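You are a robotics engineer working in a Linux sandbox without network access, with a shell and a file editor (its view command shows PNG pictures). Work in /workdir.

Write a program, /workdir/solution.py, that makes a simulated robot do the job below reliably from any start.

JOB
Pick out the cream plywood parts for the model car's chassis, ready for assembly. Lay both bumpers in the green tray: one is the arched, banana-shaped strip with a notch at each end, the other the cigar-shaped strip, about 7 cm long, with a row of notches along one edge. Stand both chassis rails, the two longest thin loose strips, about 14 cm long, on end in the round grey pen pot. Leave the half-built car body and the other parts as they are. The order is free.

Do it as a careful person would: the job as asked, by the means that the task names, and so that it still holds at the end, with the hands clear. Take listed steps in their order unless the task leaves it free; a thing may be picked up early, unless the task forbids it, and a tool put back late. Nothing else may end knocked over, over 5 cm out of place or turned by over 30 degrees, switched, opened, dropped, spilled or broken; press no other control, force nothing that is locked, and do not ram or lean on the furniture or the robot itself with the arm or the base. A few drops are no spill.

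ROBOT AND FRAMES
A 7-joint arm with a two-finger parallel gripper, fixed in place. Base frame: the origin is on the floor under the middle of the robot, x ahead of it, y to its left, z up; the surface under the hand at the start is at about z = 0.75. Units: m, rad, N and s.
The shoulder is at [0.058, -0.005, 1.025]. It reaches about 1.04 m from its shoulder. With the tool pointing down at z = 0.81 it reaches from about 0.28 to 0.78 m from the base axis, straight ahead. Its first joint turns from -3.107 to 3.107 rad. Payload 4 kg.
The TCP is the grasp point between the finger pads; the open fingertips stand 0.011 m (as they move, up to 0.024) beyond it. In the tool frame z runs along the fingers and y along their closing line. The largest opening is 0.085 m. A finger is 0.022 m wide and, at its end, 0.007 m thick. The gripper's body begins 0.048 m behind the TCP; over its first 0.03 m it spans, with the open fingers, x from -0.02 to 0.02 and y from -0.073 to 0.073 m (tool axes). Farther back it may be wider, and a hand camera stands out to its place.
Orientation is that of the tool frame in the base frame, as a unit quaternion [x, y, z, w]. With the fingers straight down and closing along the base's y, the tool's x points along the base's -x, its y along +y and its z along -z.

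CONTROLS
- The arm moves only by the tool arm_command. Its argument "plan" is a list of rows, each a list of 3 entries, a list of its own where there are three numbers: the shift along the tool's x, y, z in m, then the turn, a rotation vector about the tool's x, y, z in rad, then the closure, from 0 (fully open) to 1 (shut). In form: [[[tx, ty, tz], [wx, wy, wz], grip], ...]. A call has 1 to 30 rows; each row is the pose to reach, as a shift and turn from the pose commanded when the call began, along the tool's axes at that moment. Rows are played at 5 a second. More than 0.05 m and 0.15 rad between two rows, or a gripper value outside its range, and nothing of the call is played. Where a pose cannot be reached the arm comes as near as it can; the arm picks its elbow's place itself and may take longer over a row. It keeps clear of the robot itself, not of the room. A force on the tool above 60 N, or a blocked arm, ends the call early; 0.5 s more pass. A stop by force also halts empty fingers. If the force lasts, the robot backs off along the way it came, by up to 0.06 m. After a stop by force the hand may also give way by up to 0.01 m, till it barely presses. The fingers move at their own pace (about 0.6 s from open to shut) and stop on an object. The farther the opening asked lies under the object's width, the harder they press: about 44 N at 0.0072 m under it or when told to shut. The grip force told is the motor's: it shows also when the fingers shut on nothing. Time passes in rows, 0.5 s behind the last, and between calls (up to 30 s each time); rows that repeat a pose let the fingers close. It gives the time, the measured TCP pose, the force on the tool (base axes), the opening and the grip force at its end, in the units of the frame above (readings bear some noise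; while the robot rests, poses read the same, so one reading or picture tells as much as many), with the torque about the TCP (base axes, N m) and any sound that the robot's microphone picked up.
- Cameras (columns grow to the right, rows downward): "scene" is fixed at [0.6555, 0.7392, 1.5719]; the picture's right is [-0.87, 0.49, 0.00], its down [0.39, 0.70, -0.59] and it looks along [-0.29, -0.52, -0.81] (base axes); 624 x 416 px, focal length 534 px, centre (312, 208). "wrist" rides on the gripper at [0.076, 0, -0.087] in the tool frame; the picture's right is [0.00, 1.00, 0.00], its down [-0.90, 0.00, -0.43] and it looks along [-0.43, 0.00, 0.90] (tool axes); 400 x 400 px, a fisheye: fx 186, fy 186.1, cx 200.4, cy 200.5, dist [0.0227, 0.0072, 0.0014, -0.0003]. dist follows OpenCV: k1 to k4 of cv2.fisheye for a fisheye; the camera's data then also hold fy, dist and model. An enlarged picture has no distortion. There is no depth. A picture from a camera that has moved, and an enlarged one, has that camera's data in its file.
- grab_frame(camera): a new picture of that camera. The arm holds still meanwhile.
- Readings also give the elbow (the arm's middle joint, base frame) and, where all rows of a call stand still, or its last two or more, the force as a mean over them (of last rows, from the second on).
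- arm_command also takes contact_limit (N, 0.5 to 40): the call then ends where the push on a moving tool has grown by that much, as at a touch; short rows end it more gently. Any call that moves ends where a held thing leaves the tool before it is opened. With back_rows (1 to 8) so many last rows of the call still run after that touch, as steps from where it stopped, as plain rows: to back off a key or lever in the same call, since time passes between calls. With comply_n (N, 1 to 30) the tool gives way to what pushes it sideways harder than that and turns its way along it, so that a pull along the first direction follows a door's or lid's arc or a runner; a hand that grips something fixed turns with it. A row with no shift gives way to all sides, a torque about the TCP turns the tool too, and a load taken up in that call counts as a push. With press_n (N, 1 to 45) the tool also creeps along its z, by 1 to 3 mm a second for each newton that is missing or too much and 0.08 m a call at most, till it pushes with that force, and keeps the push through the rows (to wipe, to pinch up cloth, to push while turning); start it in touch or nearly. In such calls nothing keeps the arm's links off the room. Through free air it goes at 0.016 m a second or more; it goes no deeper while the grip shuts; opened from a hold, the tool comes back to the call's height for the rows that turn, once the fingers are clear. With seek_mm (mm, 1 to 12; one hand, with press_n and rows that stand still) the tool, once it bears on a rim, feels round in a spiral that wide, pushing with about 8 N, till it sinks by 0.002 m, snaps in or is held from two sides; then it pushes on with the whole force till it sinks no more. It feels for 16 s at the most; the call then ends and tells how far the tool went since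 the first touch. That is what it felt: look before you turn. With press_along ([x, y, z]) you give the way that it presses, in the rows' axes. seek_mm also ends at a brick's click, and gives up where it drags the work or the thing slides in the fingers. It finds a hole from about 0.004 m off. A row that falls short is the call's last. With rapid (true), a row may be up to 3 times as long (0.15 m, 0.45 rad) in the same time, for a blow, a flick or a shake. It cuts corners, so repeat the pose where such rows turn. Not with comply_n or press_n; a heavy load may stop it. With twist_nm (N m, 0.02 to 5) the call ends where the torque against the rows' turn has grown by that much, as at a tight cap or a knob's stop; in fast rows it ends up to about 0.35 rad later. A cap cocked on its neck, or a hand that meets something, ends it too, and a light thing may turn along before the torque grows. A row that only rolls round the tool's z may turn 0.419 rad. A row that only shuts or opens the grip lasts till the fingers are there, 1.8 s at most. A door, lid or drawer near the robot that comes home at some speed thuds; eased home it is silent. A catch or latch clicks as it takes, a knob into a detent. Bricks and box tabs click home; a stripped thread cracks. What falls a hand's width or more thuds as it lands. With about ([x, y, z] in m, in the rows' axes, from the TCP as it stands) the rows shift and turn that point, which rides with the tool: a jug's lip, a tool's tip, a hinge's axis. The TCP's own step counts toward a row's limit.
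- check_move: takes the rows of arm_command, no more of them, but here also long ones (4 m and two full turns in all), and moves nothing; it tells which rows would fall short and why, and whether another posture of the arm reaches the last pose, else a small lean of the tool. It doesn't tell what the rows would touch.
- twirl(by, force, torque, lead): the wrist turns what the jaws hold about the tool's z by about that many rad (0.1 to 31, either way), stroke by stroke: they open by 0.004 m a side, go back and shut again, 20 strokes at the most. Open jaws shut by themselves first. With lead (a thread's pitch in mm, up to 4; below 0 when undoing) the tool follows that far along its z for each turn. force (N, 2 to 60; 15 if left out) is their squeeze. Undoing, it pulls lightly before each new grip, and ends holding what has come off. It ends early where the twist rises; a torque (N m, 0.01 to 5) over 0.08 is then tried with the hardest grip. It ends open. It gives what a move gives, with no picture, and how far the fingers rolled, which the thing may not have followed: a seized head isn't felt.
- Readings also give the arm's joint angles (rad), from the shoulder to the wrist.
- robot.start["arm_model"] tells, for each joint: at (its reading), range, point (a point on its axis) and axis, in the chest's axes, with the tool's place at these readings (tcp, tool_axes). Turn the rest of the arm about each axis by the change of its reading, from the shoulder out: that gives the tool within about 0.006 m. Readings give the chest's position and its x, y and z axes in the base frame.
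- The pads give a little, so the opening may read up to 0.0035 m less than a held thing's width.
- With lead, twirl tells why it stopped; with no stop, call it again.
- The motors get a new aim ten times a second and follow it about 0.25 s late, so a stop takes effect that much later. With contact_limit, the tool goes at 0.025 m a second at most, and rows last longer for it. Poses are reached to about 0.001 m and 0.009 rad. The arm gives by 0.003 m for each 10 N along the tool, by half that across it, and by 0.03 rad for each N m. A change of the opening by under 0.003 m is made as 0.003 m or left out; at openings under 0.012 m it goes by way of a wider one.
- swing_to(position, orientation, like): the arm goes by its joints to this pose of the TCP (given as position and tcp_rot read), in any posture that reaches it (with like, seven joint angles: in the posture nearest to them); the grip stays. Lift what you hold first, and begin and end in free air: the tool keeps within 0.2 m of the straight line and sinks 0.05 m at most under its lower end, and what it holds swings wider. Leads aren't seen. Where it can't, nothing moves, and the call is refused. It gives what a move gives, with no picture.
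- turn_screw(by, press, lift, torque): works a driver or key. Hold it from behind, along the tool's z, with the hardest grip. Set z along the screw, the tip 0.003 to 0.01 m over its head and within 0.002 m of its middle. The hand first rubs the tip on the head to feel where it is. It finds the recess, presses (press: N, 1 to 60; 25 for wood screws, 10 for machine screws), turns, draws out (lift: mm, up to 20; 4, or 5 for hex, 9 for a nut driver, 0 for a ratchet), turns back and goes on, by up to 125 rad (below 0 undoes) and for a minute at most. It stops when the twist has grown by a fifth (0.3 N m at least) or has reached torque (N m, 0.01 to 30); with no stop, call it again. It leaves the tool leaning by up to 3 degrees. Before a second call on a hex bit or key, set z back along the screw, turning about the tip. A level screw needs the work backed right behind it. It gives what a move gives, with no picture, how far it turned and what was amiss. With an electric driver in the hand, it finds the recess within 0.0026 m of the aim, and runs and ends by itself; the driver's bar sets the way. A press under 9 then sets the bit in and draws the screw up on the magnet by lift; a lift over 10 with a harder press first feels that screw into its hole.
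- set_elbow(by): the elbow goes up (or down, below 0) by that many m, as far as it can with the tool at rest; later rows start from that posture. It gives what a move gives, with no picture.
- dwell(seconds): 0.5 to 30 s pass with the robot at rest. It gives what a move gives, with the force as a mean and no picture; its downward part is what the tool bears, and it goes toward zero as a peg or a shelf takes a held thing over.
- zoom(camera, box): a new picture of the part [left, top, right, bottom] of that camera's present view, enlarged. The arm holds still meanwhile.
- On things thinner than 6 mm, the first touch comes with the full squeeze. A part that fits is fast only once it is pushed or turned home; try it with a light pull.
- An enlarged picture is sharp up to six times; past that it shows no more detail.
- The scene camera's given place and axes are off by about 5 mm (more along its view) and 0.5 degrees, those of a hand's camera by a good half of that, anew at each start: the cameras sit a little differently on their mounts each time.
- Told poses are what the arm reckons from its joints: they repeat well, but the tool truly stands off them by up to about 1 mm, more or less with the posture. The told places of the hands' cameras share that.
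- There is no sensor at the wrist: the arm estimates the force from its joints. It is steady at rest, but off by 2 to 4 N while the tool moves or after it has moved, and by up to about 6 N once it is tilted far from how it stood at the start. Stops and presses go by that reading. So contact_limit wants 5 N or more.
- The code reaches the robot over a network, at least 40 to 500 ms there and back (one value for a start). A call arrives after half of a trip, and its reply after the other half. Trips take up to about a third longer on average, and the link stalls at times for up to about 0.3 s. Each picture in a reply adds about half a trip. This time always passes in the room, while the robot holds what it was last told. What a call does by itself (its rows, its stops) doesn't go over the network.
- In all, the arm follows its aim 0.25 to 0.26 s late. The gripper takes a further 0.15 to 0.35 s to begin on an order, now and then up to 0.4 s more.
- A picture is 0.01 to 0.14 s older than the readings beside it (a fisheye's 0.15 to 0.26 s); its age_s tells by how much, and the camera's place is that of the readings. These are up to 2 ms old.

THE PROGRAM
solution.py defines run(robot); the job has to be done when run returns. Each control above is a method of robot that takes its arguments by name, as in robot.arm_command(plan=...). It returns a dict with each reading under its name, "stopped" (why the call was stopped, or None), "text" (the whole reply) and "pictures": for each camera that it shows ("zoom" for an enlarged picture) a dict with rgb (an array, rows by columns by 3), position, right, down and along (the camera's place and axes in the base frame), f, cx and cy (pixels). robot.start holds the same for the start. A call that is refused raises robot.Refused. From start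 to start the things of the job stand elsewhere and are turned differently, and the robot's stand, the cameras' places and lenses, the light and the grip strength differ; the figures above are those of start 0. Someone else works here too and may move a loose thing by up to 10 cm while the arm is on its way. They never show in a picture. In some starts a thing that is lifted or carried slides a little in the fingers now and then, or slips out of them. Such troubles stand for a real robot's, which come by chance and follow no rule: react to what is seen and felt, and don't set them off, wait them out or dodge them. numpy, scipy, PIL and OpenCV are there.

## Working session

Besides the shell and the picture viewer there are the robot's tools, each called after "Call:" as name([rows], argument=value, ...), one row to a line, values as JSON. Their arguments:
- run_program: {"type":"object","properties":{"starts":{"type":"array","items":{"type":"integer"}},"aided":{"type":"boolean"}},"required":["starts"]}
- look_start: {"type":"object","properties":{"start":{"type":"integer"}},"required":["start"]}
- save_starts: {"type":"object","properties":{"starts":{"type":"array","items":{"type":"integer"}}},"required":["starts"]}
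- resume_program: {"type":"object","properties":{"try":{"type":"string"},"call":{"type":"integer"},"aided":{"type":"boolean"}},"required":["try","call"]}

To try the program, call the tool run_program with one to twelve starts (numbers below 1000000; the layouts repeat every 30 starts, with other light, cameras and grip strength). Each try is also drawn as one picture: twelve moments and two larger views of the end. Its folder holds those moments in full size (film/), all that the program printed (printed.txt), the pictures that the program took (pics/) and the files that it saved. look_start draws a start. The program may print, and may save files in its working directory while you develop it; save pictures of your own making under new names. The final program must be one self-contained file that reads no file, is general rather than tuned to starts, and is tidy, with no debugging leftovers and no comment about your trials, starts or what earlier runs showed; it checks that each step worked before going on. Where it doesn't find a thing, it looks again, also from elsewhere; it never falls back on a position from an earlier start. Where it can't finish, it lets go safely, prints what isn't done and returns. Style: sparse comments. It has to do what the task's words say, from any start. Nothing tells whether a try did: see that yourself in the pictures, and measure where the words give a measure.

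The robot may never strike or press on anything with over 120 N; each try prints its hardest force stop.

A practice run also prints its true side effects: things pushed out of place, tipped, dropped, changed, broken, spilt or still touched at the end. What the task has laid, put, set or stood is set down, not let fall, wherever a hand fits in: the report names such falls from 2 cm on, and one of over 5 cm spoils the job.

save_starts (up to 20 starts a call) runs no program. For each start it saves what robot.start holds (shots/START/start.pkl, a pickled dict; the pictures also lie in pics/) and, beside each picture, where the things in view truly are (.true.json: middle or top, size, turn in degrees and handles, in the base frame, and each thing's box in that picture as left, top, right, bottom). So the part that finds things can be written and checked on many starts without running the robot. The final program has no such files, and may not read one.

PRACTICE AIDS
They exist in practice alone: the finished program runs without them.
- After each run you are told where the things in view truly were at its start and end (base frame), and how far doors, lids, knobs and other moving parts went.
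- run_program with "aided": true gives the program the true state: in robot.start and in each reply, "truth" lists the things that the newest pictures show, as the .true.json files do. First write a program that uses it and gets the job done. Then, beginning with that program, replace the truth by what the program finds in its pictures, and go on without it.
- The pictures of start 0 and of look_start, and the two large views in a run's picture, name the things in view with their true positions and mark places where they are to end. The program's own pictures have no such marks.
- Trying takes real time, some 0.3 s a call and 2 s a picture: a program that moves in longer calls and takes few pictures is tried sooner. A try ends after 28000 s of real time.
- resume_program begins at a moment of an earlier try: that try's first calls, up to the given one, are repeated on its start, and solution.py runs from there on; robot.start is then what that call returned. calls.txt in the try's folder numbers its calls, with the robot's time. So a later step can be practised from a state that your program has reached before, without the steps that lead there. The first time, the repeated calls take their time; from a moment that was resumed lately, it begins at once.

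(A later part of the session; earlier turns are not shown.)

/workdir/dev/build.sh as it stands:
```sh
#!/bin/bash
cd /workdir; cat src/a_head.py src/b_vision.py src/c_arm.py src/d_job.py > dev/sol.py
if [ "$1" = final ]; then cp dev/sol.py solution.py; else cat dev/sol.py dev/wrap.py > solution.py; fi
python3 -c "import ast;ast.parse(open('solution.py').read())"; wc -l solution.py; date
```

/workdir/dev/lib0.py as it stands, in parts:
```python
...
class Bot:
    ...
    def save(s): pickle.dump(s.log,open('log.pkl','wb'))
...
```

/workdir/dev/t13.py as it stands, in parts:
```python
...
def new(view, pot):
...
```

Call:
run_program(starts=[108,109,110,111,112,113,114,115,116,117,118,119], aided=false)

```text
start 108: the program ran to its end; ended at 442 s after 187 calls; force stops 0; side effects: none; picture: runs/027_start108/film.png
truly, at the start (base frame, m): front bumper middle [0.643, -0.123, 0.751], turned -12.0 degrees; parts tray top [0.557, -0.362, 0.751], turned -167.0 degrees; rear bumper middle [0.667, -0.09, 0.751], turned -49.0 degrees; chassis rail middle [0.357, -0.359, 0.751], turned -152.0 degrees; pen pot middle [0.565, 0.049, 0.799], turned 30.0 degrees; chassis rail middle [0.495, 0.228, 0.751], turned 67.0 degrees
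truly, at the end (base frame, m): front bumper middle [0.559, -0.37, 0.753], turned 13.0 degrees; parts tray top [0.557, -0.362, 0.751], turned -167.0 degrees; rear bumper middle [0.553, -0.344, 0.753], turned -166.0 degrees; chassis rail middle [0.571, 0.05, 0.811], turned -149.0 degrees; pen pot middle [0.564, 0.049, 0.799], turned 30.0 degrees; chassis rail middle [0.569, 0.071, 0.818], turned 111.0 degrees; parts tray middle [0.557, -0.362, 0.758], turned -167.0 degrees; spoked wheel middle [0.704, -0.232, 0.751], turned 6.0 degrees; spoked wheel middle [0.753, -0.231, 0.751], turned 10.0 degrees; floor plate middle [0.747, -0.199, 0.754], turned -123.0 degrees; seat side middle [0.742, -0.176, 0.751], turned -68.0 degrees; plywood sheet middle [0.725, -0.485, 0.751], turned -8.0 degrees; hub disc middle [0.766, -0.454, 0.751], turned -8.0 degrees; spoked wheel middle [0.789, -0.23, 0.751], turned -44.0 degrees; spoked wheel middle [0.779, -0.199, 0.751], turned -6.0 degrees; wing mirror middle [0.755, -0.14, 0.751], turned -116.0 degrees
Both bumpers lie in the tray and both rails stand in the pot.

start 109: the program ran to its end; ended at 366 s after 181 calls; force stops 0; side effects: none; picture: runs/027_start109/film.png
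truly, at the start (base frame, m): front bumper middle [0.577, 0.403, 0.751], turned 33.0 degrees; parts tray top [0.686, 0.235, 0.751], turned 138.0 degrees; rear bumper middle [0.571, 0.444, 0.751], turned -4.0 degrees; chassis rail middle [0.42, 0.169, 0.751], turned 118.0 degrees; pen pot middle [0.461, 0.392, 0.799], turned 155.0 degrees; chassis rail middle [0.123, 0.579, 0.751], turned -24.0 degrees
truly, at the end (base frame, m): front bumper middle [0.68, 0.229, 0.753], turned -43.0 degrees; parts tray top [0.686, 0.235, 0.751], turned 138.0 degrees; rear bumper middle [0.699, 0.249, 0.753], turned -41.0 degrees; chassis rail middle [0.465, 0.387, 0.81], turned 139.0 degrees; pen pot middle [0.461, 0.392, 0.799], turned 155.0 degrees; chassis rail middle [0.46, 0.406, 0.812], turned -21.0 degrees; parts tray middle [0.686, 0.235, 0.758], turned 138.0 degrees; spoked wheel middle [0.697, 0.369, 0.751], turned 51.0 degrees; spoked wheel middle [0.731, 0.405, 0.751], turned 55.0 degrees; floor plate middle [0.704, 0.423, 0.754], turned -78.0 degrees; seat side middle [0.684, 0.435, 0.751], turned -23.0 degrees; spoked wheel middle [0.727, 0.445, 0.751], turned 39.0 degrees; spoked wheel middle [0.756, 0.432, 0.751], turned 1.0 degrees; wing mirror middle [0.668, 0.47, 0.751], turned -71.0 degrees; plywood sheet middle [0.891, 0.205, 0.751], turned 37.0 degrees; hub disc middle [0.898, 0.256, 0.751], turned 37.0 degrees
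Both bumpers lie in the tray and both rails stand in the pot.

start 110: the program ran to its end; ended at 383 s after 179 calls; force stops 0; side effects: none; picture: runs/027_start110/film.png
truly, at the start (base frame, m): front bumper middle [0.643, -0.123, 0.751], turned -12.0 degrees; parts tray top [0.577, -0.324, 0.751], turned 140.0 degrees; rear bumper middle [0.667, -0.09, 0.751], turned -49.0 degrees; chassis rail middle [0.394, -0.143, 0.751], turned 30.0 degrees; pen pot middle [0.549, 0.05, 0.799], turned -94.0 degrees; chassis rail middle [0.482, 0.283, 0.751], turned 86.0 degrees
truly, at the end (base frame, m): front bumper middle [0.572, -0.331, 0.753], turned -41.0 degrees; parts tray top [0.577, -0.324, 0.751], turned 140.0 degrees; rear bumper middle [0.59, -0.308, 0.753], turned -39.0 degrees; chassis rail middle [0.553, 0.054, 0.81], turned 58.0 degrees; pen pot middle [0.549, 0.05, 0.799], turned -94.0 degrees; chassis rail middle [0.555, 0.073, 0.819], turned 107.0 degrees; parts tray middle [0.577, -0.324, 0.758], turned 140.0 degrees; spoked wheel middle [0.704, -0.232, 0.751], turned 6.0 degrees; spoked wheel middle [0.753, -0.232, 0.751], turned 10.0 degrees; floor plate middle [0.747, -0.199, 0.754], turned -123.0 degrees; seat side middle [0.742, -0.176, 0.751], turned -68.0 degrees; spoked wheel middle [0.779, -0.2, 0.751], turned -6.0 degrees; spoked wheel middle [0.789, -0.23, 0.751], turned -44.0 degrees; wing mirror middle [0.755, -0.14, 0.751], turned -116.0 degrees; plywood sheet middle [0.725, -0.485, 0.751], turned -8.0 degrees; hub disc middle [0.766, -0.455, 0.751], turned -8.0 degrees
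Both bumpers lie in the tray and both rails stand in the pot.

start 111: the program ran to its end; ended at 394 s after 176 calls; force stops 0; side effects: none; picture: runs/027_start111/film.png
truly, at the start (base frame, m): front bumper middle [0.542, 0.439, 0.751], turned 33.0 degrees; parts tray top [0.58, 0.26, 0.751], turned -88.0 degrees; rear bumper middle [0.535, 0.479, 0.751], turned -4.0 degrees; chassis rail middle [0.715, 0.031, 0.751], turned 137.0 degrees; pen pot middle [0.343, 0.514, 0.799], turned -118.0 degrees; chassis rail middle [0.131, 0.41, 0.751], turned -81.0 degrees; parts tray middle [0.58, 0.26, 0.758], turned -88.0 degrees; side panel middle [0.527, 0.584, 0.807], turned 63.0 degrees
truly, at the end (base frame, m): front bumper middle [0.574, 0.261, 0.753], turned 89.0 degrees; parts tray top [0.581, 0.26, 0.751], turned -88.0 degrees; rear bumper middle [0.601, 0.26, 0.753], turned -89.0 degrees; chassis rail middle [0.327, 0.527, 0.818], turned 171.0 degrees; pen pot middle [0.343, 0.514, 0.799], turned -118.0 degrees; chassis rail middle [0.355, 0.492, 0.819], turned 146.0 degrees; parts tray middle [0.581, 0.26, 0.758], turned -88.0 degrees; spoked wheel middle [0.662, 0.405, 0.751], turned 51.0 degrees; floor plate middle [0.669, 0.458, 0.754], turned -78.0 degrees; seat side middle [0.649, 0.471, 0.751], turned -23.0 degrees; spoked wheel middle [0.696, 0.44, 0.751], turned 55.0 degrees; wing mirror middle [0.633, 0.506, 0.751], turned -71.0 degrees; dashboard middle [0.548, 0.536, 0.751], turned -64.0 degrees; spoked wheel middle [0.692, 0.481, 0.751], turned 39.0 degrees; spoked wheel middle [0.72, 0.467, 0.751], turned 1.0 degrees; hub disc middle [0.601, 0.533, 0.751], turned 15.0 degrees
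Both bumpers lie in the tray and both rails stand in the pot.

start 112: the program ran to its end; ended at 869 s after 405 calls; force stops 0; side effects: rear bumper was dropped, not set down; picture: runs/027_start112/film.png
truly, at the start (base frame, m): front bumper middle [0.577, 0.403, 0.751], turned 33.0 degrees; parts tray top [0.636, 0.273, 0.751], turned -139.0 degrees; rear bumper middle [0.571, 0.444, 0.751], turned -4.0 degrees; chassis rail middle [0.589, -0.083, 0.751], turned -2.0 degrees; pen pot middle [0.425, 0.422, 0.799], turned 146.0 degrees; chassis rail middle [0.368, 0.201, 0.751], turned -77.0 degrees
truly, at the end (base frame, m): front bumper middle [0.66, 0.305, 0.753], turned 104.0 degrees; parts tray top [0.641, 0.278, 0.751], turned -138.0 degrees; rear bumper middle [0.605, 0.282, 0.753], turned -148.0 degrees; chassis rail middle [0.419, 0.424, 0.81], turned -17.0 degrees; pen pot middle [0.425, 0.422, 0.799], turned 146.0 degrees; chassis rail middle [0.424, 0.448, 0.82], turned -52.0 degrees; parts tray middle [0.641, 0.278, 0.758], turned -138.0 degrees; wood chip middle [0.604, 0.355, 0.751], turned -57.0 degrees; knock-out middle [0.691, 0.362, 0.751], turned 51.0 degrees; knock-out middle [0.688, 0.371, 0.751], turned 51.0 degrees; spoked wheel middle [0.697, 0.369, 0.751], turned 51.0 degrees; floor plate middle [0.704, 0.423, 0.754], turned -78.0 degrees; seat side middle [0.684, 0.435, 0.751], turned -23.0 degrees; spoked wheel middle [0.731, 0.405, 0.751], turned 55.0 degrees; wing mirror middle [0.668, 0.47, 0.751], turned -71.0 degrees; dashboard middle [0.583, 0.5, 0.751], turned -64.0 degrees
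banana-shaped bumper: the part slipped out of the fingers
banana-shaped bumper: the fingers missed it
banana-shaped bumper: the fingers missed it
banana-shaped bumper: the fingers missed it
banana-shaped bumper: the fingers missed it
banana-shaped bumper: it is not where it was
banana-shaped bumper: it could not be put into the tray
cigar-shaped bumper: it is not where it was
Both bumpers lie in the tray and both rails stand in the pot.

start 113: the program ran to its end; ended at 511 s after 211 calls; force stops 0; side effects: none; picture: runs/027_start113/film.png
truly, at the start (base frame, m): front bumper middle [0.643, -0.173, 0.751], turned -12.0 degrees; parts tray top [0.514, -0.444, 0.751], turned 2.0 degrees; rear bumper middle [0.667, -0.14, 0.751], turned -49.0 degrees; chassis rail middle [0.359, -0.315, 0.751], turned 171.0 degrees; pen pot middle [0.563, 0.01, 0.799], turned -116.0 degrees; chassis rail middle [0.364, -0.143, 0.751], turned -101.0 degrees; side panel middle [0.735, -0.06, 0.807], turned 18.0 degrees; windscreen frame middle [0.735, -0.032, 0.789], turned 108.0 degrees
truly, at the end (base frame, m): front bumper middle [0.514, -0.451, 0.753], turned 1.0 degrees; parts tray top [0.514, -0.444, 0.751], turned 2.0 degrees; rear bumper middle [0.514, -0.42, 0.753], turned -1.0 degrees; chassis rail middle [0.569, 0.01, 0.81], turned 179.0 degrees; pen pot middle [0.563, 0.01, 0.799], turned -116.0 degrees; chassis rail middle [0.566, -0.014, 0.819], turned -101.0 degrees; parts tray middle [0.514, -0.444, 0.758], turned 2.0 degrees; spoked wheel middle [0.704, -0.282, 0.751], turned 6.0 degrees; plywood sheet middle [0.725, -0.535, 0.751], turned -8.0 degrees; spoked wheel middle [0.753, -0.282, 0.751], turned 10.0 degrees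; floor plate middle [0.747, -0.249, 0.754], turned -123.0 degrees; hub disc middle [0.766, -0.505, 0.751], turned -8.0 degrees; seat side middle [0.742, -0.226, 0.751], turned -68.0 degrees; spoked wheel middle [0.789, -0.28, 0.751], turned -44.0 degrees; spoked wheel middle [0.779, -0.25, 0.751], turned -6.0 degrees; wing mirror middle [0.755, -0.19, 0.751], turned -116.0 degrees
Both bumpers lie in the tray and both rails stand in the pot.

start 114: the program ran to its end; ended at 1677 s after 434 calls; force stops 0; side effects: none; picture: runs/027_start114/film.png
truly, at the start (base frame, m): front bumper middle [0.577, 0.403, 0.751], turned 33.0 degrees; parts tray top [0.671, 0.141, 0.751], turned 41.0 degrees; rear bumper middle [0.571, 0.444, 0.751], turned -4.0 degrees; chassis rail middle [0.498, 0.157, 0.751], turned 100.0 degrees; pen pot middle [0.469, 0.376, 0.799], turned -56.0 degrees; chassis rail middle [0.22, 0.576, 0.751], turned -129.0 degrees
truly, at the end (base frame, m): front bumper middle [0.665, 0.147, 0.753], turned 41.0 degrees; parts tray top [0.671, 0.141, 0.751], turned 41.0 degrees; rear bumper middle [0.685, 0.125, 0.753], turned 41.0 degrees; chassis rail middle [0.476, 0.372, 0.81], turned 117.0 degrees; pen pot middle [0.472, 0.377, 0.799], turned -54.0 degrees; chassis rail middle [0.465, 0.362, 0.813], turned 133.0 degrees; parts tray middle [0.671, 0.141, 0.758], turned 41.0 degrees; spoked wheel middle [0.697, 0.369, 0.751], turned 51.0 degrees; plywood sheet middle [0.891, 0.205, 0.751], turned 37.0 degrees; spoked wheel middle [0.731, 0.405, 0.751], turned 55.0 degrees; floor plate middle [0.704, 0.423, 0.754], turned -78.0 degrees; seat side middle [0.684, 0.435, 0.751], turned -23.0 degrees; hub disc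 middle [0.898, 0.256, 0.751], turned 37.0 degrees; spoked wheel middle [0.756, 0.432, 0.751], turned 1.0 degrees; spoked wheel middle [0.727, 0.445, 0.751], turned 39.0 degrees; wing mirror middle [0.668, 0.47, 0.751], turned -71.0 degrees
chassis rail: not found
chassis rail: not found
Not seen in place: chassis rail

start 115: the program ran to its end; ended at 417 s after 184 calls; force stops 0; side effects: none; picture: runs/027_start115/film.png
truly, at the start (base frame, m): front bumper middle [0.577, 0.403, 0.751], turned 33.0 degrees; parts tray top [0.725, 0.125, 0.751], turned 46.0 degrees; rear bumper middle [0.571, 0.444, 0.751], turned -4.0 degrees; chassis rail middle [0.808, 0.024, 0.751], turned -28.0 degrees; pen pot middle [0.28, 0.567, 0.799], turned 107.0 degrees; chassis rail middle [0.073, 0.445, 0.751], turned -170.0 degrees; side panel middle [0.562, 0.549, 0.807], turned 63.0 degrees; windscreen frame middle [0.542, 0.568, 0.789], turned 153.0 degrees; dashboard middle [0.583, 0.5, 0.751], turned -64.0 degrees; side panel middle [0.547, 0.556, 0.757], turned 63.0 degrees; console rib middle [0.601, 0.516, 0.751], turned -54.0 degrees; hub disc middle [0.636, 0.497, 0.751], turned 15.0 degrees; spoked wheel middle [0.697, 0.369, 0.751], turned 51.0 degrees; seat side middle [0.684, 0.435, 0.751], turned -23.0 degrees; floor plate middle [0.704, 0.423, 0.754], turned -78.0 degrees; seat side middle [0.687, 0.501, 0.751], turned -90.0 degrees
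truly, at the end (base frame, m): front bumper middle [0.73, 0.121, 0.753], turned 47.0 degrees; parts tray top [0.725, 0.125, 0.751], turned 46.0 degrees; rear bumper middle [0.71, 0.139, 0.753], turned 45.0 degrees; chassis rail middle [0.277, 0.573, 0.81], turned -27.0 degrees; pen pot middle [0.281, 0.566, 0.799], turned 107.0 degrees; chassis rail middle [0.284, 0.556, 0.811], turned 162.0 degrees; parts tray middle [0.725, 0.125, 0.758], turned 46.0 degrees; plywood sheet middle [0.891, 0.205, 0.751], turned 37.0 degrees; spoked wheel middle [0.697, 0.369, 0.751], turned 51.0 degrees; hub disc middle [0.898, 0.256, 0.751], turned 37.0 degrees; spoked wheel middle [0.731, 0.405, 0.751], turned 55.0 degrees; floor plate middle [0.704, 0.423, 0.754], turned -78.0 degrees; seat side middle [0.684, 0.435, 0.751], turned -23.0 degrees; spoked wheel middle [0.756, 0.432, 0.751], turned 1.0 degrees; spoked wheel middle [0.727, 0.445, 0.751], turned 39.0 degrees; display base middle [0.997, 0.0, 0.756], turned -45.0 degrees
Both bumpers lie in the tray and both rails stand in the pot.

start 116: the program ran to its end; ended at 413 s after 174 calls; force stops 0; side effects: none; picture: runs/027_start116/film.png
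truly, at the start (base frame, m): front bumper middle [0.577, 0.474, 0.751], turned 33.0 degrees; parts tray top [0.643, 0.297, 0.751], turned 5.0 degrees; rear bumper middle [0.571, 0.514, 0.751], turned -4.0 degrees; chassis rail middle [0.561, 0.101, 0.751], turned 56.0 degrees; pen pot middle [0.234, 0.697, 0.799], turned -136.0 degrees; chassis rail middle [0.427, 0.361, 0.751], turned 150.0 degrees
truly, at the end (base frame, m): front bumper middle [0.642, 0.304, 0.753], turned 3.0 degrees; parts tray top [0.643, 0.297, 0.751], turned 5.0 degrees; rear bumper middle [0.645, 0.276, 0.753], turned 6.0 degrees; chassis rail middle [0.241, 0.698, 0.81], turned -157.0 degrees; pen pot middle [0.234, 0.697, 0.799], turned -136.0 degrees; chassis rail middle [0.248, 0.717, 0.819], turned -150.0 degrees; parts tray middle [0.643, 0.297, 0.758], turned 5.0 degrees; spoked wheel middle [0.697, 0.44, 0.751], turned 51.0 degrees; floor plate middle [0.704, 0.494, 0.754], turned -78.0 degrees; spoked wheel middle [0.731, 0.475, 0.751], turned 55.0 degrees; seat side middle [0.684, 0.506, 0.751], turned -23.0 degrees; wing mirror middle [0.668, 0.541, 0.751], turned -71.0 degrees; spoked wheel middle [0.727, 0.516, 0.751], turned 39.0 degrees; spoked wheel middle [0.756, 0.502, 0.751], turned 1.0 degrees; dashboard middle [0.583, 0.571, 0.751], turned -64.0 degrees; hub disc middle [0.636, 0.568, 0.751], turned 15.0 degrees
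Both bumpers lie in the tray and both rails stand in the pot.

start 117: the program ran to its end; ended at 342 s after 171 calls; force stops 0; side effects: none; picture: runs/027_start117/film.png
truly, at the start (base frame, m): front bumper middle [0.577, 0.403, 0.751], turned 33.0 degrees; parts tray top [0.541, 0.257, 0.751], turned 6.0 degrees; rear bumper middle [0.571, 0.443, 0.751], turned -4.0 degrees; chassis rail middle [0.661, -0.002, 0.751], turned 58.0 degrees; pen pot middle [0.317, 0.495, 0.799], turned -137.0 degrees; chassis rail middle [0.175, 0.357, 0.751], turned 175.0 degrees
truly, at the end (base frame, m): front bumper middle [0.54, 0.265, 0.753], turned 6.0 degrees; parts tray top [0.541, 0.257, 0.751], turned 6.0 degrees; rear bumper middle [0.543, 0.236, 0.753], turned 6.0 degrees; chassis rail middle [0.324, 0.494, 0.81], turned 143.0 degrees; pen pot middle [0.317, 0.495, 0.799], turned -137.0 degrees; chassis rail middle [0.308, 0.49, 0.811], turned 161.0 degrees; parts tray middle [0.541, 0.257, 0.758], turned 6.0 degrees; spoked wheel middle [0.697, 0.369, 0.751], turned 51.0 degrees; dashboard middle [0.583, 0.5, 0.751], turned -64.0 degrees; seat side middle [0.684, 0.435, 0.751], turned -23.0 degrees; side panel middle [0.562, 0.548, 0.807], turned 63.0 degrees; floor plate middle [0.704, 0.423, 0.754], turned -78.0 degrees; wing mirror middle [0.668, 0.47, 0.751], turned -71.0 degrees; console rib middle [0.601, 0.516, 0.751], turned -54.0 degrees; spoked wheel middle [0.732, 0.404, 0.751], turned 55.0 degrees; hub disc middle [0.636, 0.497, 0.751], turned 15.0 degrees
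Both bumpers lie in the tray and both rails stand in the pot.

start 118: the program ran to its end; ended at 472 s after 228 calls; force stops 0; side effects: none; picture: runs/027_start118/film.png
truly, at the start (base frame, m): front bumper middle [0.542, 0.439, 0.751], turned 33.0 degrees; parts tray top [0.67, 0.133, 0.751], turned -74.0 degrees; rear bumper middle [0.535, 0.479, 0.751], turned -4.0 degrees; chassis rail middle [0.483, 0.148, 0.751], turned 109.0 degrees; pen pot middle [0.262, 0.533, 0.799], turned 111.0 degrees; chassis rail middle [0.312, 0.27, 0.751], turned 104.0 degrees
truly, at the end (base frame, m): front bumper middle [0.665, 0.125, 0.753], turned 106.0 degrees; parts tray top [0.671, 0.133, 0.751], turned -74.0 degrees; rear bumper middle [0.691, 0.137, 0.753], turned -73.0 degrees; chassis rail middle [0.257, 0.544, 0.811], turned -11.0 degrees; pen pot middle [0.262, 0.533, 0.799], turned 111.0 degrees; chassis rail middle [0.266, 0.528, 0.81], turned 158.0 degrees; parts tray middle [0.671, 0.133, 0.758], turned -74.0 degrees; plywood sheet middle [0.856, 0.24, 0.751], turned 37.0 degrees; spoked wheel middle [0.662, 0.404, 0.751], turned 51.0 degrees; hub disc middle [0.863, 0.291, 0.751], turned 37.0 degrees; spoked wheel middle [0.696, 0.44, 0.751], turned 55.0 degrees; floor plate middle [0.669, 0.458, 0.754], turned -78.0 degrees; seat side middle [0.649, 0.47, 0.751], turned -23.0 degrees; display base middle [0.962, 0.035, 0.756], turned -45.0 degrees; spoked wheel middle [0.721, 0.467, 0.751], turned 1.0 degrees; spoked wheel middle [0.692, 0.48, 0.751], turned 39.0 degrees
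cigar-shaped bumper: the part slipped out of the fingers
cigar-shaped bumper: the part slipped out of the fingers
Both bumpers lie in the tray and both rails stand in the pot.

start 119: the program ran to its end; ended at 368 s after 171 calls; force stops 0; side effects: none; picture: runs/027_start119/film.png
truly, at the start (base frame, m): front bumper middle [0.643, -0.123, 0.751], turned -12.0 degrees; parts tray top [0.544, -0.445, 0.751], turned -43.0 degrees; rear bumper middle [0.667, -0.09, 0.751], turned -49.0 degrees; chassis rail middle [0.604, -0.276, 0.751], turned -15.0 degrees; pen pot middle [0.515, 0.087, 0.799], turned -112.0 degrees; chassis rail middle [0.427, -0.047, 0.751], turned -73.0 degrees; spent plywood sheet middle [0.72, 0.225, 0.751], turned 7.0 degrees; side panel middle [0.735, -0.01, 0.807], turned 18.0 degrees; windscreen frame middle [0.735, 0.018, 0.789], turned 108.0 degrees
truly, at the end (base frame, m): front bumper middle [0.548, -0.439, 0.753], turned -44.0 degrees; parts tray top [0.544, -0.445, 0.751], turned -43.0 degrees; rear bumper middle [0.53, -0.46, 0.753], turned -43.0 degrees; chassis rail middle [0.521, 0.112, 0.82], turned -79.0 degrees; pen pot middle [0.515, 0.087, 0.799], turned -112.0 degrees; chassis rail middle [0.516, 0.08, 0.81], turned -58.0 degrees; parts tray middle [0.544, -0.445, 0.758], turned -43.0 degrees; plywood sheet middle [0.725, -0.485, 0.751], turned -8.0 degrees; spoked wheel middle [0.704, -0.232, 0.751], turned 6.0 degrees; hub disc middle [0.766, -0.455, 0.751], turned -8.0 degrees; spoked wheel middle [0.753, -0.232, 0.751], turned 10.0 degrees; floor plate middle [0.747, -0.199, 0.754], turned -123.0 degrees; seat side middle [0.742, -0.176, 0.751], turned -68.0 degrees;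 spoked wheel middle [0.789, -0.23, 0.751], turned -44.0 degrees; display base middle [0.655, -0.705, 0.756], turned -90.0 degrees; spoked wheel middle [0.779, -0.2, 0.751], turned -6.0 degrees
Both bumpers lie in the tray and both rails stand in the pot.
```

View /workdir/runs/027_start112/film.png

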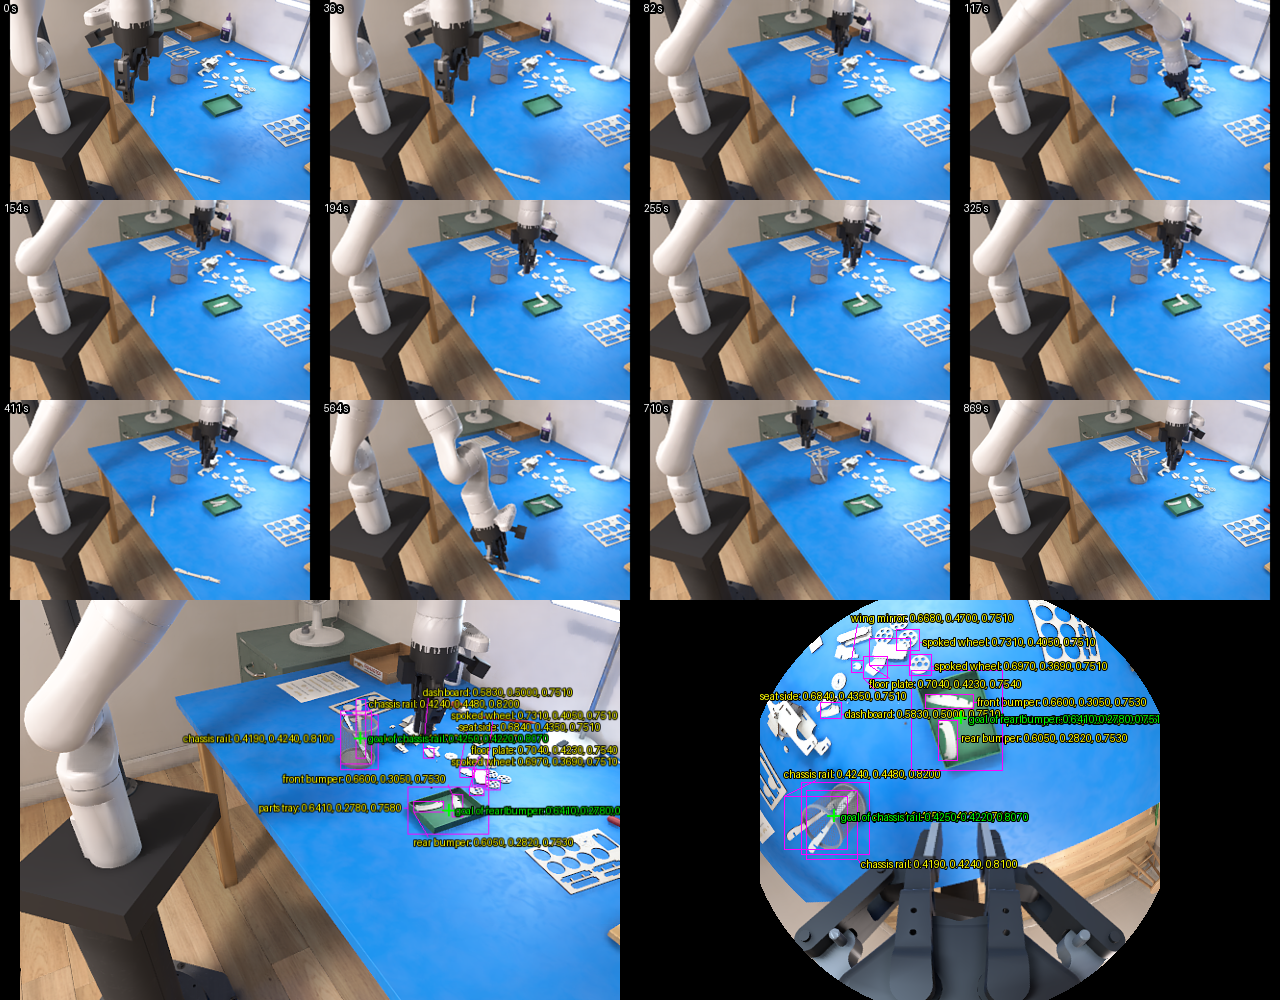

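```bash
cd /workdir; ls runs/027_start112 runs/027_start112/pics | head -150 | tr '\n' ' '; echo; cut -c1-170 runs/027_start112/calls.txt | sed -n 1,140p
```

```text
runs/027_start112: calls.txt film film.png pics printed.txt solution.py  runs/027_start112/pics: 000_scene.json 000_scene.png 000_wrist.json 000_wrist.png 001_scene.json 001_scene.png 002_zoom.json 002_zoom.png 003_zoom.json 003_zoom.png 005_zoom.json 005_zoom.png 007_zoom.json 007_zoom.png 014_zoom.json 014_zoom.png 018_zoom.json 018_zoom.png 019_wrist.json 019_wrist.png 021_zoom.json 021_zoom.png 024_wrist.json 024_wrist.png 026_wrist.json 026_wrist.png 029_zoom.json 029_zoom.png 031_wrist.json 031_wrist.png 034_wrist.json 034_wrist.png 040_wrist.json 040_wrist.png 044_zoom.json 044_zoom.png 053_zoom.json 053_zoom.png 058_zoom.json 058_zoom.png 059_wrist.json 059_wrist.png 069_wrist.json 069_wrist.png 071_zoom.json 071_zoom.png 074_wrist.json 074_wrist.png 076_zoom.json 076_zoom.png 079_wrist.json 079_wrist.png 081_wrist.json 081_wrist.png 087_wrist.json 087_wrist.png 091_zoom.json 091_zoom.png 101_zoom.json 101_zoom.png 105_zoom.json 105_zoom.png 106_wrist.json 106_wrist.png 111_zoom.json 111_zoom.png 112_wrist.json 112_wrist.png 117_wrist.json 117_wrist.png 119_zoom.json 119_zoom.png 121_wrist.json 121_wrist.png 124_zoom.json 124_zoom.png 130_wrist.json 130_wrist.png 133_zoom.json 133_zoom.png 143_wrist.json 143_wrist.png 146_zoom.json 146_zoom.png 150_wrist.json 150_wrist.png 153_zoom.json 153_zoom.png 163_wrist.json 163_wrist.png 166_zoom.json 166_zoom.png 171_wrist.json 171_wrist.png 175_zoom.json 175_zoom.png 185_wrist.json 185_wrist.png 187_zoom.json 187_zoom.png 192_wrist.json 192_wrist.png 195_zoom.json 195_zoom.png 204_wrist.json 204_wrist.png 207_zoom.json 207_zoom.png 211_wrist.json 211_wrist.png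 215_zoom.json 215_zoom.png 218_wrist.json 218_wrist.png 220_zoom.json 220_zoom.png 226_wrist.json 226_wrist.png 229_zoom.json 229_zoom.png 238_zoom.json 238_zoom.png 243_zoom.json 243_zoom.png 244_wrist.json 244_wrist.png 253_zoom.json 253_zoom.png 254_wrist.json 254_wrist.png 258_zoom.json 258_zoom.png 259_wrist.json 259_wrist.png 267_zoom.json 267_zoom.png 268_wrist.json 268_wrist.png 277_zoom.json 277_zoom.png 278_wrist.json 
1 0.3 s grab_frame
2 1.0 s zoom
3 12.2 s zoom
4 22.0 s zoom
5 36.3 s zoom
6 54.8 s arm_command
7 56.6 s arm_command
8 57.4 s arm_command
9 58.8 s dwell
10 58.9 s zoom
11 60.3 s arm_command
12 61.7 s dwell
13 61.8 s zoom
14 62.2 s grab_frame
15 64.5 s dwell
16 64.6 s zoom
17 70.6 s arm_command
18 70.7 s grab_frame
19 73.7 s arm_command
20 73.8 s grab_frame
21 81.6 s dwell
22 81.7 s zoom
23 84.6 s arm_command
24 84.7 s grab_frame
25 87.7 s arm_command
26 87.7 s grab_frame
27 90.0 s arm_command
28 93.1 s check_move
29 93.9 s arm_command
30 95.7 s arm_command
31 95.8 s grab_frame
32 98.1 s arm_command
33 99.5 s dwell
34 99.6 s zoom
35 100.5 s arm_command
36 102.3 s arm_command
37 105.2 s arm_command
38 106.7 s arm_command
39 107.5 s arm_command
40 108.9 s arm_command
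41 110.3 s dwell
42 110.4 s zoom
43 111.4 s check_move
44 113.6 s arm_command
45 115.0 s dwell
46 115.0 s zoom
47 115.8 s grab_frame
48 117.4 s arm_command
49 119.0 s arm_command
50 122.2 s arm_command
51 123.4 s arm_command
52 124.6 s arm_command
53 126.4 s arm_command
54 128.2 s arm_command
55 128.3 s grab_frame
56 130.6 s dwell
57 130.7 s zoom
58 136.8 s arm_command
59 136.9 s grab_frame
60 142.8 s dwell
61 142.8 s zoom
62 145.6 s arm_command
63 145.8 s grab_frame
64 148.4 s arm_command
65 148.5 s grab_frame
66 150.7 s arm_command
67 154.3 s check_move
68 155.7 s arm_command
69 161.7 s arm_command
70 161.8 s grab_frame
71 164.1 s arm_command
72 165.5 s dwell
73 165.6 s zoom
74 166.5 s arm_command
75 168.3 s arm_command
76 171.3 s arm_command
77 172.1 s arm_command
78 173.4 s arm_command
79 174.2 s arm_command
80 175.6 s arm_command
81 177.0 s dwell
82 177.1 s zoom
83 178.4 s check_move
84 181.0 s arm_command
85 182.4 s dwell
86 182.5 s zoom
87 183.4 s grab_frame
88 184.7 s check_move
89 185.9 s arm_command
90 187.3 s dwell
91 187.4 s zoom
92 188.3 s grab_frame
93 190.4 s arm_command
94 192.1 s arm_command
95 194.4 s arm_command
96 194.5 s grab_frame
97 201.1 s dwell
98 201.2 s zoom
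99 203.5 s arm_command
100 203.6 s grab_frame
101 206.0 s dwell
102 206.1 s zoom
103 215.1 s check_move
104 216.1 s arm_command
105 222.8 s arm_command
106 223.7 s arm_command
107 223.8 s grab_frame
108 226.5 s arm_command
109 227.9 s dwell
110 228.0 s zoom
111 229.1 s arm_command
112 231.0 s arm_command
113 236.4 s arm_command
114 237.2 s arm_command
115 238.3 s arm_command
116 239.7 s arm_command
117 241.5 s arm_command
118 247.7 s arm_command
119 247.8 s grab_frame
120 254.7 s dwell
121 254.8 s zoom
122 258.9 s check_move
123 260.1 s arm_command
124 262.7 s arm_command
125 262.8 s grab_frame
126 265.9 s arm_command
127 267.3 s dwell
128 267.4 s zoom
129 268.5 s arm_command
130 270.3 s arm_command
131 274.3 s arm_command
132 275.1 s arm_command
133 276.3 s arm_command
134 277.1 s arm_command
135 278.9 s arm_command
136 280.8 s arm_command
137 280.9 s grab_frame
138 287.8 s dwell
139 287.8 s zoom
140 292.4 s check_move
```

```bash
cd /workdir; ls runs/027_start112/pics | grep png | tr '\n' ' '; echo; cat dev/pics.py; cat runs/027_start112/printed.txt; python3 - <<'E'
from PIL import Image, ImageDraw
import glob,os
fs=sorted(glob.glob('runs/027_start112/pics/*_zoom.png'))
fs=[f for f in fs if 100<=int(os.path.basename(f)[:3])<=345]
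W=260
cols=6
rows=(len(fs)+cols-1)//cols
im=Image.new('RGB',(cols*W,rows*W))
for i,f in enumerate(fs):
    a=Image.open(f).convert('RGB').resize((W,W))
    ImageDraw.Draw(a).text((3,3),os.path.basename(f)[:3],fill=(255,255,0))
    im.paste(a,((i%cols)*W,(i//cols)*W))
im.save('dev/o.png')
E
```

```text
000_scene.png 000_wrist.png 001_scene.png 002_zoom.png 003_zoom.png 005_zoom.png 007_zoom.png 014_zoom.png 018_zoom.png 019_wrist.png 021_zoom.png 024_wrist.png 026_wrist.png 029_zoom.png 031_wrist.png 034_wrist.png 040_wrist.png 044_zoom.png 053_zoom.png 058_zoom.png 059_wrist.png 069_wrist.png 071_zoom.png 074_wrist.png 076_zoom.png 079_wrist.png 081_wrist.png 087_wrist.png 091_zoom.png 101_zoom.png 105_zoom.png 106_wrist.png 111_zoom.png 112_wrist.png 117_wrist.png 119_zoom.png 121_wrist.png 124_zoom.png 130_wrist.png 133_zoom.png 143_wrist.png 146_zoom.png 150_wrist.png 153_zoom.png 163_wrist.png 166_zoom.png 171_wrist.png 175_zoom.png 185_wrist.png 187_zoom.png 192_wrist.png 195_zoom.png 204_wrist.png 207_zoom.png 211_wrist.png 215_zoom.png 218_wrist.png 220_zoom.png 226_wrist.png 229_zoom.png 238_zoom.png 243_zoom.png 244_wrist.png 253_zoom.png 254_wrist.png 258_zoom.png 259_wrist.png 267_zoom.png 268_wrist.png 277_zoom.png 278_wrist.png 286_zoom.png 287_wrist.png 303_wrist.png 305_zoom.png 307_wrist.png 309_zoom.png 313_wrist.png 317_zoom.png 325_zoom.png 329_zoom.png 330_wrist.png 335_wrist.png 340_wrist.png 342_zoom.png 344_wrist.png 346_zoom.png 351_wrist.png 354_zoom.png 362_zoom.png 366_zoom.png 367_wrist.png 372_wrist.png 377_wrist.png 379_zoom.png 381_wrist.png 383_zoom.png 385_wrist.png 387_zoom.png 389_wrist.png 392_zoom.png 394_wrist.png 396_zoom.png 401_wrist.png 404_zoom.png 407_wrist.png 409_zoom.png 414_wrist.png 417_zoom.png 425_zoom.png 430_zoom.png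 431_wrist.png 435_zoom.png 436_wrist.png 445_wrist.png 447_zoom.png 449_wrist.png 451_zoom.png 
import pickle,sys,numpy as np,cv2
out=[]
for a in sys.argv[1:]:
    run,ids=a.split(':'); log=pickle.load(open(f'/workdir/runs/{run}/log.pkl','rb'))
    for i in map(int,ids.split(',')):
        while log[i][0] not in('zoom','grab_frame'): i+=1
        pic=list(log[i][2]['pictures'].values())[0]
        im=cv2.resize(np.ascontiguousarray(pic['rgb'][...,::-1]),(400,400)); cv2.putText(im,f'{run[4:]} #{i}',(5,15),0,0.5,(0,255,255),1); out.append(im)
        print(run,i,[(t['centre'],t['yaw'],t['tilt'],t['foot_top_z']) for t in log[i][2].get('truth',[]) if 'rail' in t['name'] and t['centre'][2]>0.76])
while len(out)%3: out.append(np.zeros((400,400,3),np.uint8))
cv2.imwrite('/workdir/dev/o.png',np.vstack([np.hstack(out[k:k+3]) for k in range(0,len(out),3)]))
banana-shaped bumper: the part slipped out of the fingers
banana-shaped bumper: the fingers missed it
banana-shaped bumper: the fingers missed it
banana-shaped bumper: the fingers missed it
banana-shaped bumper: the fingers missed it
banana-shaped bumper: it is not where it was
banana-shaped bumper: it could not be put into the tray
cigar-shaped bumper: it is not where it was
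Both bumpers lie in the tray and both rails stand in the pot.
```

View /workdir/dev/o.png

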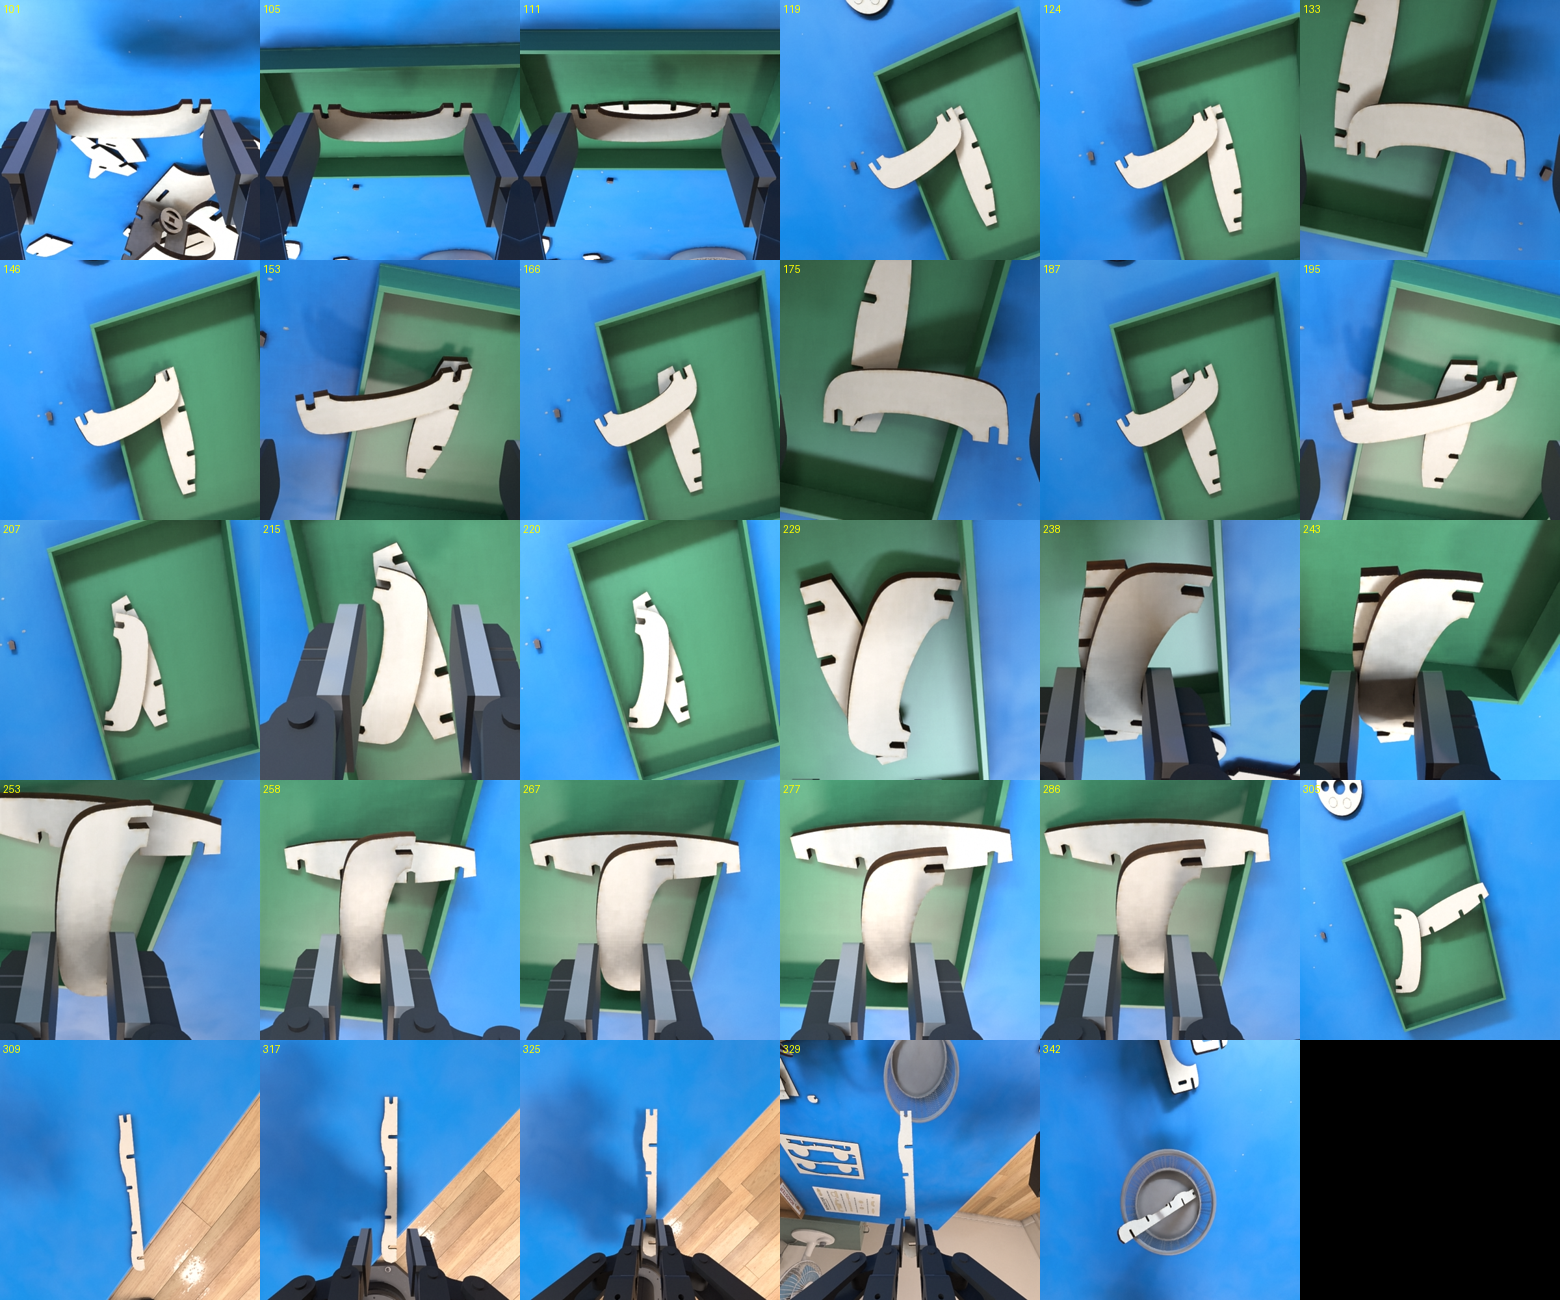

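```bash
cd /workdir; cp solution.py dev/final_v1.py; dev/build.sh; cat dev/wrap.py; cat dev/tr.sh; python3 - <<'E'
from PIL import Image, ImageDraw
import glob,os
fs=sorted(glob.glob('runs/027_start114/pics/*_zoom.png'))
print([os.path.basename(f)[:3] for f in fs])
fs=[f for f in fs if 165<=int(os.path.basename(f)[:3])<=235]
W=390
cols=4
rows=(len(fs)+cols-1)//cols
im=Image.new('RGB',(cols*W,rows*W))
for i,f in enumerate(fs):
    a=Image.open(f).convert('RGB').resize((W,W))
    ImageDraw.Draw(a).text((3,3),os.path.basename(f)[:3],fill=(255,255,0))
    im.paste(a,((i%cols)*W,(i//cols)*W))
im.save('dev/o.png')
E
```

```text
1688 solution.py
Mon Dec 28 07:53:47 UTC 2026


# ---- development wrapper
import pickle as _pickle, time as _time, traceback as _tb, functools as _ft
_plain_run = run
_lines = []
_say = print
def _note(*a): _lines.append(' '.join(str(x) for x in a))
class _Spy:
    def __init__(s, robot):
        s._r = robot; s.start = robot.start; s.Refused = robot.Refused; s.log = [('start', {}, robot.start)]
    def __getattr__(s, name):
        f = getattr(s._r, name)
        def call(**kw):
            try: r = f(**kw)
            except s.Refused as e:
                _note('   REFUSED', name, e); s.log.append((name, kw, str(e))); raise
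            s.log.append((name, kw, r)); n = len(s.log) - 1
            if 'position' in r:
                _note(f"   #{n} {name} rows={len(kw.get('plan', []))} t={r['t']} p={r['position']} F={r['ft_force']} gap={r['finger_gap']} g={r['grasp_force']} q={np.round(r['joint angles'], 2).tolist()}", ('STOP ' + r['stopped'][:90]) if r['stopped'] else '', r.get('sound', ''))
            elif name == 'check_move': _note(f'   #{n} check', r['text'].split('truth')[0][:200].strip())
            else: _note(f"   #{n} {name} {kw}")
            return r
        return call
def _fmt(v):
    if isinstance(v, Part): return f"<{v.shape.name[:6]} c={np.round(v.centre, 4).tolist()} yaw={np.degrees(v.yaw):.1f} pitch={np.degrees(np.arcsin(np.clip(v.axes[2, 0], -1, 1))):.1f} s={v.score:.3f}>"
    if isinstance(v, Shape): return v.name
    if isinstance(v, Pose): return f"<Pose {np.round(v.p, 4).tolist()} {np.degrees([v.yaw, v.tilt, v.lean]).round(1).tolist()}>"
    if isinstance(v, View): return 'view'
    if isinstance(v, (list, tuple)): return '[' + ', '.join(_fmt(x) for x in v[:4]) + ']'
    if isinstance(v, np.ndarray): return str(np.round(v, 4).tolist()) if v.size < 8 else 'arr'
    if isinstance(v, float): return '%.4f' % v
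    return str(v)
def _trace(f, name):
    @_ft.wraps(f)
    def g(*a, **k):
        t = _time.process_time(); r = f(*a, **k)
        _note(f" {name} -> {_fmt(r)} ({_time.process_time() - t:.1f}s)"); return r
    return g
def run(robot):
    spy = _Spy(robot); G = globals()
    def _both(*a): _note('>>', *a); _say(f'#{len(spy.log) - 1}', *a)
    G['print'] = _both
    for n in ('camera_offset', 'find_parts', 'find_tray', 'find_pot', 'fit_held', 'find_standing', 'find_overlying'): G[n] = _trace(G[n], n)
    for n in ('choose_grasp', 'route', 'stand', 'lay'): setattr(Job, n, _trace(getattr(Job, n), n))
    for n in ('find', 'confirm', 'count_standing'): setattr(Bench, n, _trace(getattr(Bench, n), n))
    Arm.touch = _trace(Arm.touch, 'touch')
    _touch = Arm.touch
    def touch(self, *a):
        _note(' offset', np.round((self.measured.p - self.pose.p) * 1000, 1).tolist(), np.round(turn_of(self.measured.R.T @ self.pose.R), 3).tolist())
        return _touch(self, *a)
    Arm.touch = touch
    try: _plain_run(spy)
    except Exception: print(_tb.format_exc())
    finally:
        _pickle.dump(spy.log, open('log.pkl', 'wb')); print('cpu %.0f' % _time.process_time()); open('trace.txt', 'w').write('\n'.join(_lines))
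#!/bin/bash
# tr.sh RUN FROM TO
awk -v a=$2 -v b=$3 '{ if (match($0,/^   #[0-9]+/)) n=substr($0,5,RLENGTH-4)+0; if (n>=a && n<=b) print }' /workdir/runs/$1/trace.txt | grep -v -e find_parts -e find_tray -e ' zoom ' -e grab_frame -e ' dwell ' | sed -e 's/ F=\[[^]]*\]//' -e 's/np.float64//g' -e 's/arm_command //' -e 's/STOP stopped in row/STOP/' | cut -c1-${4:-200}
['002', '003', '010', '014', '018', '026', '041', '051', '057', '071', '076', '091', '101', '106', '119', '124', '132', '141', '146', '159', '164', '179', '188', '192', '198', '211', '215', '220', '224', '228', '233', '237', '239', '242', '246', '247', '252', '254', '256', '261', '263', '265', '270', '272', '274', '276', '281', '284', '290', '292', '297', '299', '303', '306', '310', '312', '315', '317', '321', '323', '328', '330', '332', '337', '339', '343', '347', '351', '355', '360', '364', '368', '372', '374', '376', '381', '382', '386', '388', '391', '395', '397', '399', '402', '406', '408', '410', '412', '417', '419', '423', '425', '430', '432', '436', '438', '443', '445', '447', '449', '453', '455', '460', '462', '464', '468', '470', '475', '479', '483', '487', '491']
```

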